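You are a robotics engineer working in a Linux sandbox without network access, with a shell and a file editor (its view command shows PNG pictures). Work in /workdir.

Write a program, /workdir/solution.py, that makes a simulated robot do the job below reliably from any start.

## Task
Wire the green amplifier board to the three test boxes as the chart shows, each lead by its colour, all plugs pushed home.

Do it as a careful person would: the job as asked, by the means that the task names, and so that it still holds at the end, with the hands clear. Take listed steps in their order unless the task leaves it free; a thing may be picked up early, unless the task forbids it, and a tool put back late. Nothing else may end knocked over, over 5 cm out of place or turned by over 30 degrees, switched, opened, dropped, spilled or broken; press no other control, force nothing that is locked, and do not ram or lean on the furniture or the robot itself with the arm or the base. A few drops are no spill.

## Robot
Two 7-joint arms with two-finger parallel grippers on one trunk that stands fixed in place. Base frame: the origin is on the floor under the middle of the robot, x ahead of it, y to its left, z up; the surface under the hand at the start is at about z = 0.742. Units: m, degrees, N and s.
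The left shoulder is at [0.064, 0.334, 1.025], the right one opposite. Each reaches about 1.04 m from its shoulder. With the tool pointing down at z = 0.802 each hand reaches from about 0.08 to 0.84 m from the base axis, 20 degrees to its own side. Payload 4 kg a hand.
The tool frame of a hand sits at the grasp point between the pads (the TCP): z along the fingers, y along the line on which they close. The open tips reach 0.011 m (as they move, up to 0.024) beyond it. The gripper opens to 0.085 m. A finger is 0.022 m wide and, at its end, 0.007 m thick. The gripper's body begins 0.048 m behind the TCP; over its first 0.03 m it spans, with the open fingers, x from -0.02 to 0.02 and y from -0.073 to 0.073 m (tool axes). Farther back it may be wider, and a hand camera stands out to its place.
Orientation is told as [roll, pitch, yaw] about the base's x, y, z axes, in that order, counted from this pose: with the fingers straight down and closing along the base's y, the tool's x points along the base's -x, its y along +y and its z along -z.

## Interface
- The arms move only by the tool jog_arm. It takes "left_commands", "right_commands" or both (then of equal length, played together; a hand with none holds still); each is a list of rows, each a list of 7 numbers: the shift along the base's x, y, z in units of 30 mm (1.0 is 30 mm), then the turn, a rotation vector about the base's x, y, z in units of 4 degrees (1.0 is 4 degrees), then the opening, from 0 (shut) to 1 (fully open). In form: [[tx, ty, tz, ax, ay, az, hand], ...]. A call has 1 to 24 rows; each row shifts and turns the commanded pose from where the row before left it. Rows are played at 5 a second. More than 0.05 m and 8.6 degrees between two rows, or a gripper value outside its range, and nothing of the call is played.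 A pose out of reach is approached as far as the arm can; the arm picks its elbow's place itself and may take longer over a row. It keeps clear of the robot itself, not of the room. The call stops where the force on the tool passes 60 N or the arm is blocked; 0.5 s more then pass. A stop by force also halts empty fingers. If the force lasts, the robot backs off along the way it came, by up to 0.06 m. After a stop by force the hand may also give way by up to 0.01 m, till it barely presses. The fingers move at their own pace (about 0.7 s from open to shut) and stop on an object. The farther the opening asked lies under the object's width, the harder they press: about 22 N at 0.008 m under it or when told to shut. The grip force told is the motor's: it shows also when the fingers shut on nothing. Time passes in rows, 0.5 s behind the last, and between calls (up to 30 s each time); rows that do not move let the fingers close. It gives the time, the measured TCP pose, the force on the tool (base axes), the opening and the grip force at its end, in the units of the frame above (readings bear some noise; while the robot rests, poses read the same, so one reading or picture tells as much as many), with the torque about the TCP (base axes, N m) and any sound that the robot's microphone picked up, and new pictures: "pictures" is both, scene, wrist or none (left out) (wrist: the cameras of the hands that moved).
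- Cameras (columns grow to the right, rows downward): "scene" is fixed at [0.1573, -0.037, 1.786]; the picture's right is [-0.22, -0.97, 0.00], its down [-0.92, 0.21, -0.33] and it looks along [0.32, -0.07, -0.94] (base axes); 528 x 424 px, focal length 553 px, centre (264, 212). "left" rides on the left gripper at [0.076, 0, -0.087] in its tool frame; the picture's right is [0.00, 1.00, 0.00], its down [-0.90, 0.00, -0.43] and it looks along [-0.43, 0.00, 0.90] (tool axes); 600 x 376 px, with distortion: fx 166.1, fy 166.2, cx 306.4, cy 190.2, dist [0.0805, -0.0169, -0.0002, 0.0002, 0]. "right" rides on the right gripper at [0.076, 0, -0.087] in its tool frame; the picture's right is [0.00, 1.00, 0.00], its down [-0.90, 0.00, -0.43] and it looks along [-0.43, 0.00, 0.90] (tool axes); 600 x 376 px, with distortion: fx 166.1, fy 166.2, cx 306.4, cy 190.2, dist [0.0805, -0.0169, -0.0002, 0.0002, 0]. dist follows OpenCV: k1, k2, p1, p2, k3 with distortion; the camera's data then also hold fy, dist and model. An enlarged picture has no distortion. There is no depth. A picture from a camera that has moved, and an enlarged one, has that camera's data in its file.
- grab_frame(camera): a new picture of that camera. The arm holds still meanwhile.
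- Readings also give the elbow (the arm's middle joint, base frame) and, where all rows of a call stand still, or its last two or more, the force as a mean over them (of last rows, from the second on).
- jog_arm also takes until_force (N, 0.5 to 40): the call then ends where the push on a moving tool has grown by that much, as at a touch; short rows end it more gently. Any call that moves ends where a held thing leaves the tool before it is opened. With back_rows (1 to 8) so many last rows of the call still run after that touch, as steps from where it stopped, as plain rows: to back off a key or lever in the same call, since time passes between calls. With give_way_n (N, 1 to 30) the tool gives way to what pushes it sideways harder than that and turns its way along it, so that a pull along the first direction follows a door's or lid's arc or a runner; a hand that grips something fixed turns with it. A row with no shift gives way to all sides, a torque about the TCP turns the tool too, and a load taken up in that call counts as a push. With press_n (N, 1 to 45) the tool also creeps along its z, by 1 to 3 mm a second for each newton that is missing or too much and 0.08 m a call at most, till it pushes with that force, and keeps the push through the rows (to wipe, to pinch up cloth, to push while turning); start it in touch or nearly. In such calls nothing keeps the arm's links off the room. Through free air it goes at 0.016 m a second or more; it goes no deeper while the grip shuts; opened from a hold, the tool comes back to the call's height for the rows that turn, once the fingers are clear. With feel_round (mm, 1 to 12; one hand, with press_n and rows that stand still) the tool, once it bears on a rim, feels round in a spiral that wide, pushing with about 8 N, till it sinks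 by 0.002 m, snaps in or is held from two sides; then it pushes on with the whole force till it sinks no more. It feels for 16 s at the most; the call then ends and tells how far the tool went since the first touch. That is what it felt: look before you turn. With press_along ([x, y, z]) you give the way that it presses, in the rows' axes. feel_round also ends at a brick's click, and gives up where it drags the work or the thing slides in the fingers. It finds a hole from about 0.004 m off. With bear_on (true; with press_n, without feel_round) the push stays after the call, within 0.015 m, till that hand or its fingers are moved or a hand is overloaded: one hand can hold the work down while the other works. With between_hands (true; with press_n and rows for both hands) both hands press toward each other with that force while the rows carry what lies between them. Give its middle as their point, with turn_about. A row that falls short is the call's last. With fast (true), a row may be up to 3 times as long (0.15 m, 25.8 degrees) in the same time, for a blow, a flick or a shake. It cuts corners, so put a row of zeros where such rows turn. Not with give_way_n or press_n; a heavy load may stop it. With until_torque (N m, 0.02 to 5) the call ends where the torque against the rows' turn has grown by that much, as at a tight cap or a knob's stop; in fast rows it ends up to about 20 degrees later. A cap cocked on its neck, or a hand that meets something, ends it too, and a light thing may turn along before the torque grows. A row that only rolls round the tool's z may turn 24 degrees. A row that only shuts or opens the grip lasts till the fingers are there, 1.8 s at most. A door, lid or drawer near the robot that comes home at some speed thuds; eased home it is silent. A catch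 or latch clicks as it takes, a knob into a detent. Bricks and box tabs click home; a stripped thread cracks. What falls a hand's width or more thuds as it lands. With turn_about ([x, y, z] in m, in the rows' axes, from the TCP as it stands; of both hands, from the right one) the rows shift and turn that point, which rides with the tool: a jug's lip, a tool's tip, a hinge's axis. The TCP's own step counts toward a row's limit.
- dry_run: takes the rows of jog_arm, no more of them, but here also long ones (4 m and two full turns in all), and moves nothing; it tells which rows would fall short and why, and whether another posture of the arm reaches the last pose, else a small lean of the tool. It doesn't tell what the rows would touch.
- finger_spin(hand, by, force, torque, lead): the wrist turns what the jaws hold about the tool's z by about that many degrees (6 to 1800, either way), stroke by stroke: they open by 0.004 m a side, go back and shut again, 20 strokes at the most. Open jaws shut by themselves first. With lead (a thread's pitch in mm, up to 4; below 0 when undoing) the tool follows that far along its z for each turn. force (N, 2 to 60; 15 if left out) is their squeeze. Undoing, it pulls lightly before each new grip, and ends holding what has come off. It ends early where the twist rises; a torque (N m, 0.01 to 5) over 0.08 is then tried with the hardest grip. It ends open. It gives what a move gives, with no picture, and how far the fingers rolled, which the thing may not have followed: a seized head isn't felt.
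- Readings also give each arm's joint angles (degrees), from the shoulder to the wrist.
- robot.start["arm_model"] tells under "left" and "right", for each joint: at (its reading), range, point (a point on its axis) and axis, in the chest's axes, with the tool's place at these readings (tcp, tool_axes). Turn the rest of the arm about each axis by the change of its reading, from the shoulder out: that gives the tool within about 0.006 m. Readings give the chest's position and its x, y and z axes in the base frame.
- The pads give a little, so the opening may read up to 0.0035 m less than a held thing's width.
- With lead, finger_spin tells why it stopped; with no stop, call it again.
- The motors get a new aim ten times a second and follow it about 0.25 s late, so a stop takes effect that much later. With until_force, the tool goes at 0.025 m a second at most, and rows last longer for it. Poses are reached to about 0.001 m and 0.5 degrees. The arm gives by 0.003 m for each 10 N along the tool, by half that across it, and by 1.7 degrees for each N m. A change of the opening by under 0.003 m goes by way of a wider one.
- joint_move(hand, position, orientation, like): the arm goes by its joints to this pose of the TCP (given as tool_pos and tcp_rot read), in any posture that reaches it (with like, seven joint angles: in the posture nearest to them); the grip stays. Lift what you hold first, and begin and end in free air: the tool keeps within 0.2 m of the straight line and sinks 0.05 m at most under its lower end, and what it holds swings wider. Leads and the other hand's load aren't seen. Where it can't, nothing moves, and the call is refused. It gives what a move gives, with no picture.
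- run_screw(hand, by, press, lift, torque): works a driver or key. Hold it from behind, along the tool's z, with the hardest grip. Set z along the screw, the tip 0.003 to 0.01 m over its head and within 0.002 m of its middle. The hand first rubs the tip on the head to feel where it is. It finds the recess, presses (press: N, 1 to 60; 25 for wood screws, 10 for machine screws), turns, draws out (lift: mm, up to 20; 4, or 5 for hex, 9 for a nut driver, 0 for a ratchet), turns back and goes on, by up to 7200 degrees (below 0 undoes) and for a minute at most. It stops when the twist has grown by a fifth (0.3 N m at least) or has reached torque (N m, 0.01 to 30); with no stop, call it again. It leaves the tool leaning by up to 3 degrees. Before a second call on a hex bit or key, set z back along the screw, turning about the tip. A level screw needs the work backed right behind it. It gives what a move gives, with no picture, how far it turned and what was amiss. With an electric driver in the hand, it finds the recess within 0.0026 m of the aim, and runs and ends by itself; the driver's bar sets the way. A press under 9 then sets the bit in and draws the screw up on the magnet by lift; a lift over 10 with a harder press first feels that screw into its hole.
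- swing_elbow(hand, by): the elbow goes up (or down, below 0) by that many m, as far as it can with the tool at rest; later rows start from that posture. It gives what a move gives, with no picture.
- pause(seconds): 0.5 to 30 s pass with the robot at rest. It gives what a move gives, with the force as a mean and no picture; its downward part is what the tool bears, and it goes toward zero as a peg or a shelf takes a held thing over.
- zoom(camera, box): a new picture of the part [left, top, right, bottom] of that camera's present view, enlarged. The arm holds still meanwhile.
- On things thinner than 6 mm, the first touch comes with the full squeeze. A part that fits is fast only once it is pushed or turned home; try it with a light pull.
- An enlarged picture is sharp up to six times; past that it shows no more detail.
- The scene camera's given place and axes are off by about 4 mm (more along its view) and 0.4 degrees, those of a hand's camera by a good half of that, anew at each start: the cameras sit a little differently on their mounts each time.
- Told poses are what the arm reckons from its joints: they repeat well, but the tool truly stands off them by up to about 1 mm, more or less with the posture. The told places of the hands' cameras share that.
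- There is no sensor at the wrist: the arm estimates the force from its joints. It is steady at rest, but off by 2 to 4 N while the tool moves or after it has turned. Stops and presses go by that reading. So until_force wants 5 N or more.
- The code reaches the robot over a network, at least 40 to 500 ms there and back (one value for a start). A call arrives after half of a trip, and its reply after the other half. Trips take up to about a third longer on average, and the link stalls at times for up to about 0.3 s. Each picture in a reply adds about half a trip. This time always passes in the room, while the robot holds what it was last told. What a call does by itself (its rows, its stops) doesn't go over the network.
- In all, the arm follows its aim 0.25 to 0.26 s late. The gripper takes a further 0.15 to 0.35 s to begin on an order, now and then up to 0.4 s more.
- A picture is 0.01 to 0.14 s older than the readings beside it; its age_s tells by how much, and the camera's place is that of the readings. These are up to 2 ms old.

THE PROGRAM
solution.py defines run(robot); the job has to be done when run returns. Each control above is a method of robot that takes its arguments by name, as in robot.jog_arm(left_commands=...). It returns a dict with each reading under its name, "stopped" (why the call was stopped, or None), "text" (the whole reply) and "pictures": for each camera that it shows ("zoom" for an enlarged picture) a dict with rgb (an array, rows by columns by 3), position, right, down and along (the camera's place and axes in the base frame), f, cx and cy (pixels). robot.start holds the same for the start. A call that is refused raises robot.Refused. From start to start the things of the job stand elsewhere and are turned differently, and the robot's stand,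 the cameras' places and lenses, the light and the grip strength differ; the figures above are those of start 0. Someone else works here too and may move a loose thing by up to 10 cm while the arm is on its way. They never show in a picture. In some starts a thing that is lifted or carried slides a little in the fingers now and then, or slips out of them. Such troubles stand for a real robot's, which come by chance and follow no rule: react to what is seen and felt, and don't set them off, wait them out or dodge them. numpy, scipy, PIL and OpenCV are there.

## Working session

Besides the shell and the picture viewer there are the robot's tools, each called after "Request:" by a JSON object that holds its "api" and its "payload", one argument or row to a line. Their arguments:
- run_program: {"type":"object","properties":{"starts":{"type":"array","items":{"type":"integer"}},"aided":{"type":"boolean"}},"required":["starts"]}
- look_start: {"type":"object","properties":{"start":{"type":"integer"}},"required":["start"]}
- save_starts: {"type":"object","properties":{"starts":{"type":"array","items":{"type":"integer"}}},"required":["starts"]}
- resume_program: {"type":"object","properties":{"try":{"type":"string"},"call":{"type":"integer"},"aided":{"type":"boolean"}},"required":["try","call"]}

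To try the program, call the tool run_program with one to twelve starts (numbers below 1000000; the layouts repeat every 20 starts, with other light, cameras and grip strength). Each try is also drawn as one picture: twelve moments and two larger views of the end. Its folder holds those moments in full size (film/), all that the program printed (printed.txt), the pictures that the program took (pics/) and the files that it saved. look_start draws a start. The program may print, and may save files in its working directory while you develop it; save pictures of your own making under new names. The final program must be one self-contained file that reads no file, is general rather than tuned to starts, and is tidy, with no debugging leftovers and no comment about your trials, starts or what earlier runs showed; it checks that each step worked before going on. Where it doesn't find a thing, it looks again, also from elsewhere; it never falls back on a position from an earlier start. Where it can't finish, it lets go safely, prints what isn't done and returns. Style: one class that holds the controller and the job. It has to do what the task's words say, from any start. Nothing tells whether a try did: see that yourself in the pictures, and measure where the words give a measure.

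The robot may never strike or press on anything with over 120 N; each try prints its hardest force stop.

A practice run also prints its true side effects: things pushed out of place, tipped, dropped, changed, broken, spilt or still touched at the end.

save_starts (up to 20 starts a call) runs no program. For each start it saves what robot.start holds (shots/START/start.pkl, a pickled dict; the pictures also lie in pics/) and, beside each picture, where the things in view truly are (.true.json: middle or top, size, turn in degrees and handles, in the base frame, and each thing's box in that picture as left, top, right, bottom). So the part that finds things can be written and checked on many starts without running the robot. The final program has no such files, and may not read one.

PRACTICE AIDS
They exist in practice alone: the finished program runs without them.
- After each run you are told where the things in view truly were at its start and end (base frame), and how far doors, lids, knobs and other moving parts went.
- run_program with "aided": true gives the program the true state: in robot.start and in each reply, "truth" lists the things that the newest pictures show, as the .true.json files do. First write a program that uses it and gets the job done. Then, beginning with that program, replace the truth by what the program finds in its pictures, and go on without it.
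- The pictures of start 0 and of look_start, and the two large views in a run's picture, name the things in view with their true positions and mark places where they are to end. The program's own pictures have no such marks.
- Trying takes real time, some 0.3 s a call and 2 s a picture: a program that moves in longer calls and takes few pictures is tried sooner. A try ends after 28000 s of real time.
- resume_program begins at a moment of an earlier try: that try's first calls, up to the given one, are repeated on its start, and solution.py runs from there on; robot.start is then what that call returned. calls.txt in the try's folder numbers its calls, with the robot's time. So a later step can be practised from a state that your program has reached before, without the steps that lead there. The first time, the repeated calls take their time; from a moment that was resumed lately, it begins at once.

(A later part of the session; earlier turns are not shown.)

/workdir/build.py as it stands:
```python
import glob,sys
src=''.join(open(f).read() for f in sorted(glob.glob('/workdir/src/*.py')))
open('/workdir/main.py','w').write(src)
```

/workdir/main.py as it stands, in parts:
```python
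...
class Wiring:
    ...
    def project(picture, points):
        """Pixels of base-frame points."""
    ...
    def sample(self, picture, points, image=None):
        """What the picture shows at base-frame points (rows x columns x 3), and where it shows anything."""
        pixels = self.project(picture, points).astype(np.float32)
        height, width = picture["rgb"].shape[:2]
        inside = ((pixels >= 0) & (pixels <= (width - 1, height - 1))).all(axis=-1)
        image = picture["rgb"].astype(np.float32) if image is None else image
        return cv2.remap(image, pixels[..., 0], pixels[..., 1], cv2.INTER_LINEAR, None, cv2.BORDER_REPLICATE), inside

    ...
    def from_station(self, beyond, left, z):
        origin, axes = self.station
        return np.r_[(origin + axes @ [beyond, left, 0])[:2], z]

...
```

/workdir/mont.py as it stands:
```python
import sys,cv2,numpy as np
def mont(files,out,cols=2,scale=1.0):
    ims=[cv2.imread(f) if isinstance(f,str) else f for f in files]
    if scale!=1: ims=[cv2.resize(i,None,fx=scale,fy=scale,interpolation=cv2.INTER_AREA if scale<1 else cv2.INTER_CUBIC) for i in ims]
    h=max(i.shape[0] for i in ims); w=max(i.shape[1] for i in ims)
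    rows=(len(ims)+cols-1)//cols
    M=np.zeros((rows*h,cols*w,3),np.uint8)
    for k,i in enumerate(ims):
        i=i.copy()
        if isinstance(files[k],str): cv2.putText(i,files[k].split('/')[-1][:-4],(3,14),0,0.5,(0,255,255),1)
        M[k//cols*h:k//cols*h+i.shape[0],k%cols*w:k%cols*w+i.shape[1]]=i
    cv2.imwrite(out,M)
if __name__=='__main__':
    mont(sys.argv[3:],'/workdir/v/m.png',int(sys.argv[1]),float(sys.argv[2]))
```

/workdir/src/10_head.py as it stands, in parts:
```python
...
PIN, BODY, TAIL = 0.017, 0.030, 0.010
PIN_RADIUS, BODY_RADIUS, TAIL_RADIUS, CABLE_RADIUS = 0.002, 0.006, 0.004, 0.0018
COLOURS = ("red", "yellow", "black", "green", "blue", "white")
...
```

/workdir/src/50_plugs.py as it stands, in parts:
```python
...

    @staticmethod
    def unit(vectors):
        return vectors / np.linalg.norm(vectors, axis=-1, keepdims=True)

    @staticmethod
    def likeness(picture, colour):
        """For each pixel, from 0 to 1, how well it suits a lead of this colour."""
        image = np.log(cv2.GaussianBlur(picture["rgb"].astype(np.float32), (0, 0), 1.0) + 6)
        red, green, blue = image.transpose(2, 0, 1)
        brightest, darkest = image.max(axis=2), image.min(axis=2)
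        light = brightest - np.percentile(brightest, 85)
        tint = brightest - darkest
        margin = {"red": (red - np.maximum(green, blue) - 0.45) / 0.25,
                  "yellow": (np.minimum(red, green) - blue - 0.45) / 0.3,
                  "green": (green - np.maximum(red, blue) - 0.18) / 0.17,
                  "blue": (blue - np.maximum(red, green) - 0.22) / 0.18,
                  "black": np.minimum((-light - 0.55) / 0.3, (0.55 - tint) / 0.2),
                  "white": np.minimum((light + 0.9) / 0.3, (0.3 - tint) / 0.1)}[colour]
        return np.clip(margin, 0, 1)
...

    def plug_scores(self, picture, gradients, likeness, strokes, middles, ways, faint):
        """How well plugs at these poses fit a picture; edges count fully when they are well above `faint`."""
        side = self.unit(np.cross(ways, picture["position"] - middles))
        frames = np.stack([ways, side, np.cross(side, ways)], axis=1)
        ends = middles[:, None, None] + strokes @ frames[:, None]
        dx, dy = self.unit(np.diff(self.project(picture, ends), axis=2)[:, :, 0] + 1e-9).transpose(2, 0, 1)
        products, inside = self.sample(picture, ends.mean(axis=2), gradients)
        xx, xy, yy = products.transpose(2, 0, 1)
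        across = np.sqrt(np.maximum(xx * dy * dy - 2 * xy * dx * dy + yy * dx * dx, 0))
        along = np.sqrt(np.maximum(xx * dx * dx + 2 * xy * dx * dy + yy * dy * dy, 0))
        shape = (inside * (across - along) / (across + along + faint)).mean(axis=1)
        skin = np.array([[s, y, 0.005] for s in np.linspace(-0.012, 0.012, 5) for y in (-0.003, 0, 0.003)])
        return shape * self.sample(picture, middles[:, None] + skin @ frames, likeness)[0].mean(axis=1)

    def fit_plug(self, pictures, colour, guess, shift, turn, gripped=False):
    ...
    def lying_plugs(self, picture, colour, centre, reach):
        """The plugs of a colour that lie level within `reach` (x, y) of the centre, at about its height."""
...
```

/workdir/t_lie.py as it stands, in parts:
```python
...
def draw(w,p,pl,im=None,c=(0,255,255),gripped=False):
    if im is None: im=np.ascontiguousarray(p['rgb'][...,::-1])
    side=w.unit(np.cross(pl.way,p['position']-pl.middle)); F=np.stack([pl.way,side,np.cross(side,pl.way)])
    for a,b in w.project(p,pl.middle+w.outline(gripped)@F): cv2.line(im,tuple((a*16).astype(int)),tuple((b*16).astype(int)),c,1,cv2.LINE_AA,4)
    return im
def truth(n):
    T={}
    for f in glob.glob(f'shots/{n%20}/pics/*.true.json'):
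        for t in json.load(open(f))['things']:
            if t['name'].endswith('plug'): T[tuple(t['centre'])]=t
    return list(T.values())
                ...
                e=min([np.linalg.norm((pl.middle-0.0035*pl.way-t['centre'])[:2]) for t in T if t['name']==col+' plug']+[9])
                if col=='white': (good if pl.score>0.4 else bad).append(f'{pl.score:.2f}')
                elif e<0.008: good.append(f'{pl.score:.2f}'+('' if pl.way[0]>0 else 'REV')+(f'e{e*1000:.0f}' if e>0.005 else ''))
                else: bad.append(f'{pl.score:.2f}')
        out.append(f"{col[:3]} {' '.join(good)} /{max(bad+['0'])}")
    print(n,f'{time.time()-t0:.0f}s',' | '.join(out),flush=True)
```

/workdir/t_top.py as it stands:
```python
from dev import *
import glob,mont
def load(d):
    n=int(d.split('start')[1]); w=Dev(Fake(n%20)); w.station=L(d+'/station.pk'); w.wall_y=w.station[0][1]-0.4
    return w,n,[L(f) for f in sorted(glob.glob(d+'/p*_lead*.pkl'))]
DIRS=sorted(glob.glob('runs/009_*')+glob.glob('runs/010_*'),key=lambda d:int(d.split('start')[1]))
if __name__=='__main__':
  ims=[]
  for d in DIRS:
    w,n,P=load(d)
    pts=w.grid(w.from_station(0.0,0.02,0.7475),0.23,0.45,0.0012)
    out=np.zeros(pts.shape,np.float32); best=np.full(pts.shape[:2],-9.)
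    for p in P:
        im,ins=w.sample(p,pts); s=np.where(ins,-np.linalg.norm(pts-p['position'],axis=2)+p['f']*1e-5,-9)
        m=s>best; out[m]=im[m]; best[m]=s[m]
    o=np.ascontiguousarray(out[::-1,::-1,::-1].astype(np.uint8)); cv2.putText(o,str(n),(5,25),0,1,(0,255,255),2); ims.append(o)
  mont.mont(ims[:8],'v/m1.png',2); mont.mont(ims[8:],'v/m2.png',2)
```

View /workdir/v/m.png

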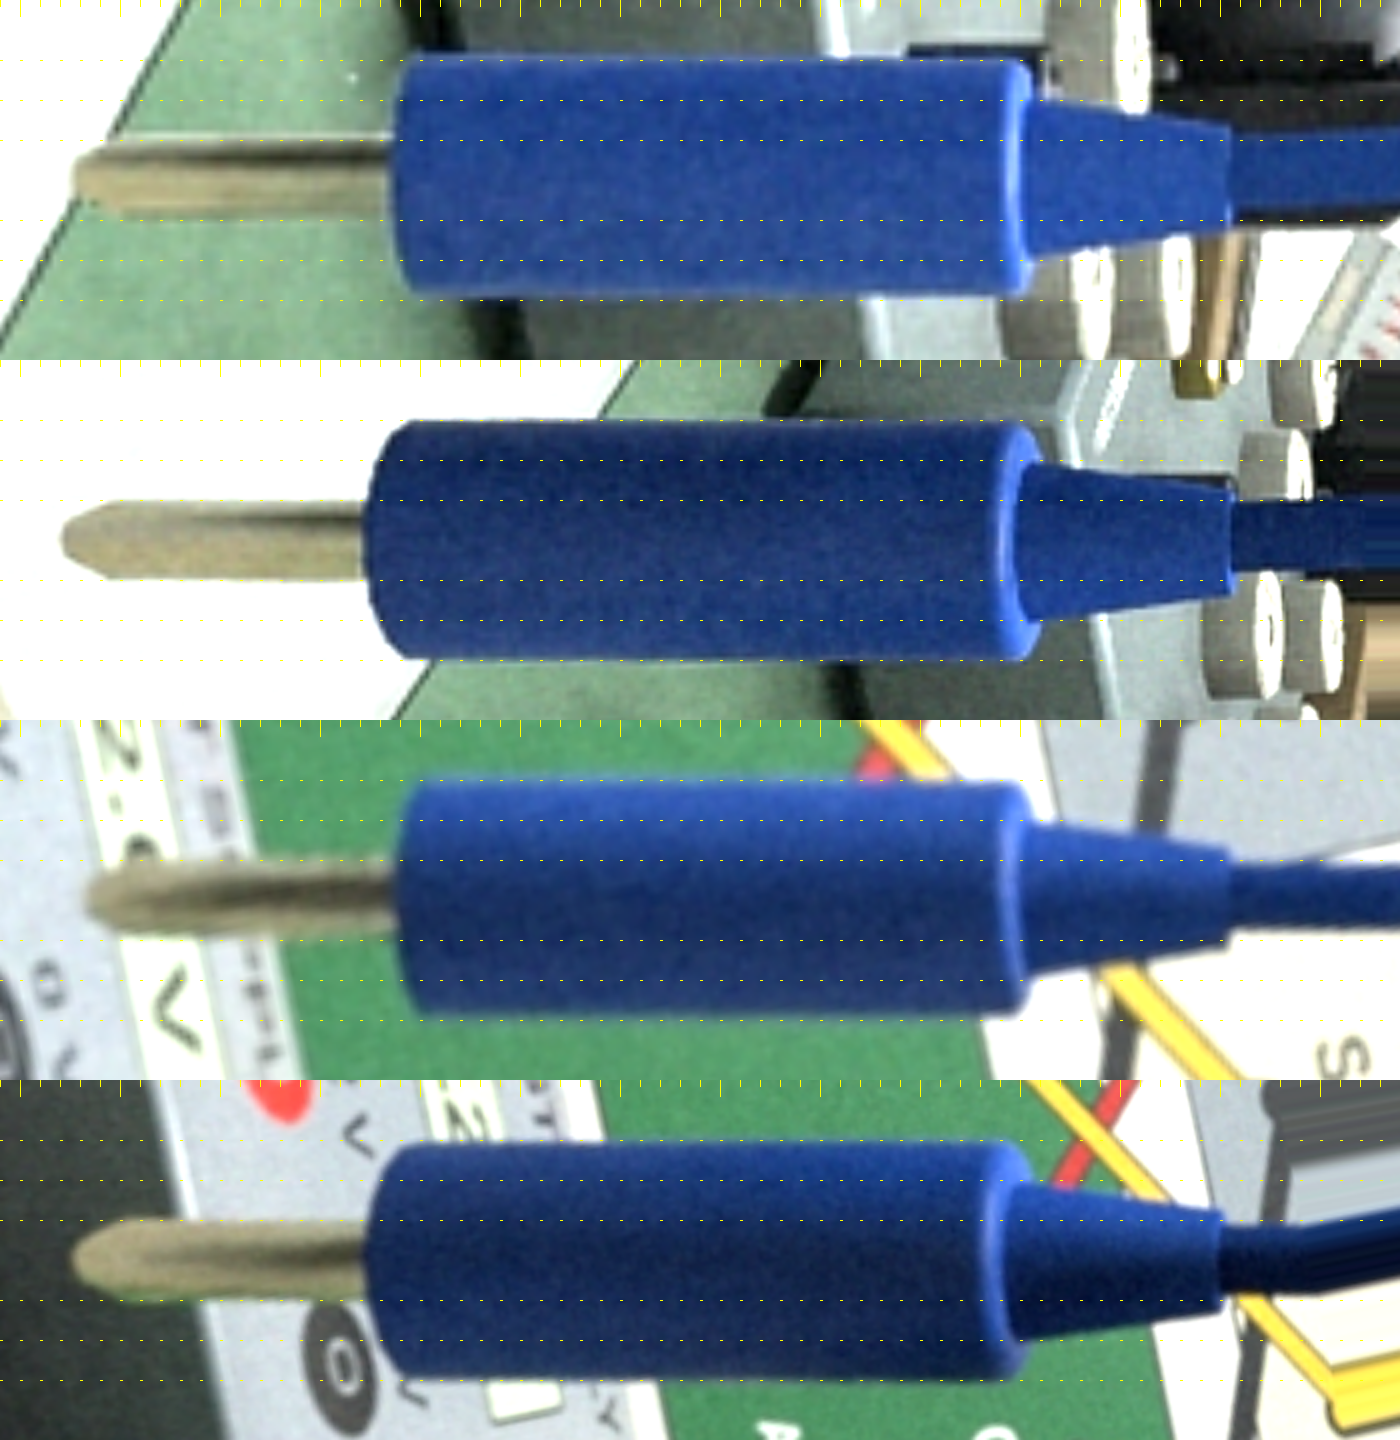

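```bash
cd /workdir; python3 - <<'E'
s=open('src/10_head.py').read()
s=s.replace("PIN_RADIUS, BODY_RADIUS, TAIL_RADIUS, CABLE_RADIUS = 0.002, 0.006, 0.004, 0.0018","PIN_RADIUS, BODY_RADIUS, CABLE_RADIUS = 0.002, 0.00595, 0.0016")
open('src/10_head.py','w').write(s)
s=open('src/50_plugs.py').read()
a=s.index("    @staticmethod\n    def outline"); b=s.index("    def plug_scores")
s=s[:a]+'''    @staticmethod
    def outline(gripped=False):
        """Short strokes on a plug's outline, as (along the axis, to the side, toward the eye) from its middle."""
        tip, front, back = -BODY / 2 - PIN, -BODY / 2, BODY / 2
        around = np.radians(np.linspace(-65, 65, 9))
        arc = np.c_[0 * around, np.sin(around), np.cos(around)]
        lines = [(tip, 0, 0) + 0.0009 * arc[2:7:2], (front, 0, 0) + BODY_RADIUS * arc,
                 (back - 0.0004, 0, 0) + BODY_RADIUS * arc[::2]]
        flanks = (((tip + 0.0003, 0.001), (tip + 0.0025, PIN_RADIUS), 2),
                  ((tip + 0.003, PIN_RADIUS), (front - 0.005, PIN_RADIUS), 5),
                  ((front + 0.001, BODY_RADIUS), (front + 0.007 if gripped else back - 0.001, BODY_RADIUS), 9),
                  ((back + 0.003, 0.00355), (back + TAIL, 0.0025), 6),
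                  ((back + TAIL + 0.001, CABLE_RADIUS), (back + TAIL + 0.007, CABLE_RADIUS), 3))
        lines += [np.linspace((*start, 0), (*end, 0), count) * (1, side, 1)
                  for start, end, count in flanks for side in (-1, 1)]
        return np.concatenate([np.stack([line[:-1], line[1:]], axis=1) for line in lines])

'''+s[b:]
s=s.replace('''        skin = np.array([[s, y, 0.005] for s in np.linspace(-0.012, 0.012, 5) for y in (-0.003, 0, 0.003)])
        return shape * self.sample(picture, middles[:, None] + skin @ frames, likeness)[0].mean(axis=1)
''','''        within = [(s, y, 0.005) for s in (-0.012, -0.004, 0.004, 0.011) for y in (-0.003, 0, 0.003)]
        within += [(s, 0, 0.002) for s in (0.019, 0.023, 0.028)]
        beside = [(s, y * sign, 0) for s, y in ((-0.022, 0.005), (-0.028, 0.005), (0.022, 0.006), (0.029, 0.005))
                  for sign in (-1, 1)]
        skin, backdrop = (self.sample(picture, middles[:, None] + np.array(spots) @ frames, likeness)[0].mean(axis=1)
                          for spots in (within, beside))
        return shape * skin * (1 - 0.25 * backdrop)
''')
open('src/50_plugs.py','w').write(s)
E
python3 build.py
cat > t_lie2.py <<'E'
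from t_lie import *
ims=[]
for d in DIRS[int(sys.argv[1])::2]:
    w,n,P=load(d); T=truth(n); t0=time.time(); out=[]
    for col in COLOURS:
        good=[];bad=[]
        for p,(b,l) in zip(P,[(-.11,.3),(-.11,0),(.13,.3),(.13,0),(-.11,-.26),(.13,-.26)]):
            if l==0 and col not in('black','green','white'): continue
            if l>0 and col in('red','yellow') or l<0 and col in('green','blue'): continue
            for pl in w.lying_plugs(p,col,w.from_station(b,l,0.7475),(0.13,0.17)):
                e=min([np.linalg.norm((pl.middle-0.0035*pl.way-t['centre'])[:2]) for t in T if t['name']==col+' plug']+[9])
                ok=(pl.score>0.42 and l<0) if col=='white' else e<0.01
                if ok: good.append(f'{pl.score:.2f}'+('' if pl.way[0]>0 else 'REV'))
                else: bad.append(f'{pl.score:.2f}')
                if (not ok and pl.score>0.28) or (ok and (pl.score<0.4 or pl.way[0]<0)):
                    im=draw(w,p,pl); u=w.project(p,pl.middle); im=cv2.resize(cv2.getRectSubPix(im,(110,110),tuple(u)),(150,150)); cv2.putText(im,f'{n} {col[:3]} {pl.score:.2f} {int(ok)}',(2,12),0,0.45,(0,0,255),1); ims.append(im)
        out.append(f"{col[:3]} {' '.join(good)} /{max(bad+['0'])}")
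    print(n,f'{time.time()-t0:.0f}s',' | '.join(out),flush=True)
mont.mont(ims[:40],f'v/m{sys.argv[1]}.png',10)
E
export OMP_NUM_THREADS=1; (python3 t_lie2.py 0 > v/a.txt &  python3 t_lie2.py 1 > v/b.txt; wait); cat v/a.txt v/b.txt; python3 mont.py 1 1 v/m0.png v/m1.png
```

```text
0 43s red 0.49 0.49 /0.22 | yel 0.58 0.56 /0.23 | bla 0.24 0.15 0.59 0.58 /0.34 | gre 0.51 0.50 0.49 0.49 /0.27 | blu 0.50 0.49 /0 | whi 0.65 0.64 0.66 0.65 /0.33
3 40s red 0.48 0.46 /0.20 | yel 0.62 0.61 /0.28 | bla 0.56 0.56 0.51 0.66 0.63 /0.34 | gre 0.46 0.43 0.45 0.42 /0.23 | blu 0.44 0.43 0.36 0.52 0.40 /0.21 | whi 0.69 0.65 0.70 /0.35
7 38s red 0.52 0.52 /0.15 | yel 0.60 0.58 0.60 0.60 /0.23 | bla 0.50 0.50 /0.36 | gre 0.52 0.50 0.49 0.47 /0.27 | blu 0.55 0.55 0.31 0.30 /0.25 | whi 0.58 0.52 /0.36
9 41s red 0.53 0.51 /0.15 | yel 0.35REV 0.33REV 0.59 0.59 0.58 /0.23 | bla 0.58 0.56 /0.33 | gre 0.49 0.49 0.48 /0.30 | blu 0.53 0.52 /0.11 | whi 0.62 0.61 0.61 0.46REV /0.36
13 39s red 0.52 0.52 /0.23 | yel 0.61 0.61 /0.24 | bla 0.22REV 0.57 0.54 /0.37 | gre 0.53 0.53 0.52 0.51 0.51 /0.27 | blu 0.54 0.53 /0.09 | whi 0.58 0.52 0.59 0.55 /0.32
17 37s red 0.54 0.53 /0.15 | yel 0.60 0.60 0.64 0.64 0.61 0.61 /0.27 | bla 0.58 0.53 /0.34 | gre 0.60 0.60 0.60 0.59 /0.26 | blu 0.51 0.42 /0.24 | whi 0.66 0.64 /0.37
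19 36s red 0.53 0.51 /0.19 | yel 0.62 0.60 /0.23 | bla 0.51 0.51 0.54 0.49 0.48 /0.35 | gre 0.50 0.49 0.50 0.48 /0.26 | blu 0.56 0.54 /0 | whi 0.60 0.57 /0.38
2 44s red 0.51 0.49 0.47 0.53 0.50 0.40 /0.14 | yel 0.57 0.56 /0.14 | bla 0.57 0.56 0.65 0.64 /0.35 | gre 0.55 0.52 0.42 0.40 0.53 0.60 0.59 0.60 /0.25 | blu 0.53 0.52 /0 | whi 0.65 0.52 0.66 0.55 /0.32
5 37s red 0.52 0.51 /0.21 | yel 0.58 0.52 /0.27 | bla 0.54 0.52 /0.35 | gre 0.49 0.48 0.49 0.48 /0.26 | blu 0.61 0.61 /0 | whi 0.56 0.59 0.57 /0.33
8 38s red 0.52 0.51 /0.18 | yel 0.56 0.56 /0.26 | bla 0.55 0.53 /0.34 | gre 0.55 0.54 0.52 0.51 0.57 0.56 0.59 0.58 /0.25 | blu 0.52 0.52 /0.25 | whi 0.58 0.57 /0.34
12 41s red 0.51 0.47 0.52 0.51 0.51 /0.23 | yel 0.62 0.60 /0.20 | bla 0.56 0.56 /0.35 | gre 0.49 0.49 /0.28 | blu 0.48 0.04REV 0.62 0.62 0.60 /0 | whi 0.54 0.54 /0.30
14 40s red 0.48 0.47 /0.16 | yel 0.48 0.45 0.48 0.30REV /0.22 | bla 0.53 0.52 0.54 0.54 /0.36 | gre 0.45 0.44 0.38 0.33 /0.24 | blu 0.53 0.52 0.43 0.32 /0.21 | whi 0.65 0.64 /0.33
18 37s red 0.51 0.50 /0.22 | yel 0.57 0.57 0.60 0.58 /0.24 | bla 0.54 0.53 /0.36 | gre 0.52 0.51 0.53 0.51 /0.28 | blu 0.50 0.43 0.43 0.56 0.55 /0.21 | whi 0.59 0.57 /0.37
21 36s red 0.51 0.51 /0.16 | yel 0.59 0.57 /0.22 | bla 0.55 0.52 /0.35 | gre 0.61 0.59 0.58 /0.24 | blu 0.51 0.50 /0.04 | whi 0.67 0.66 /0.37
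```

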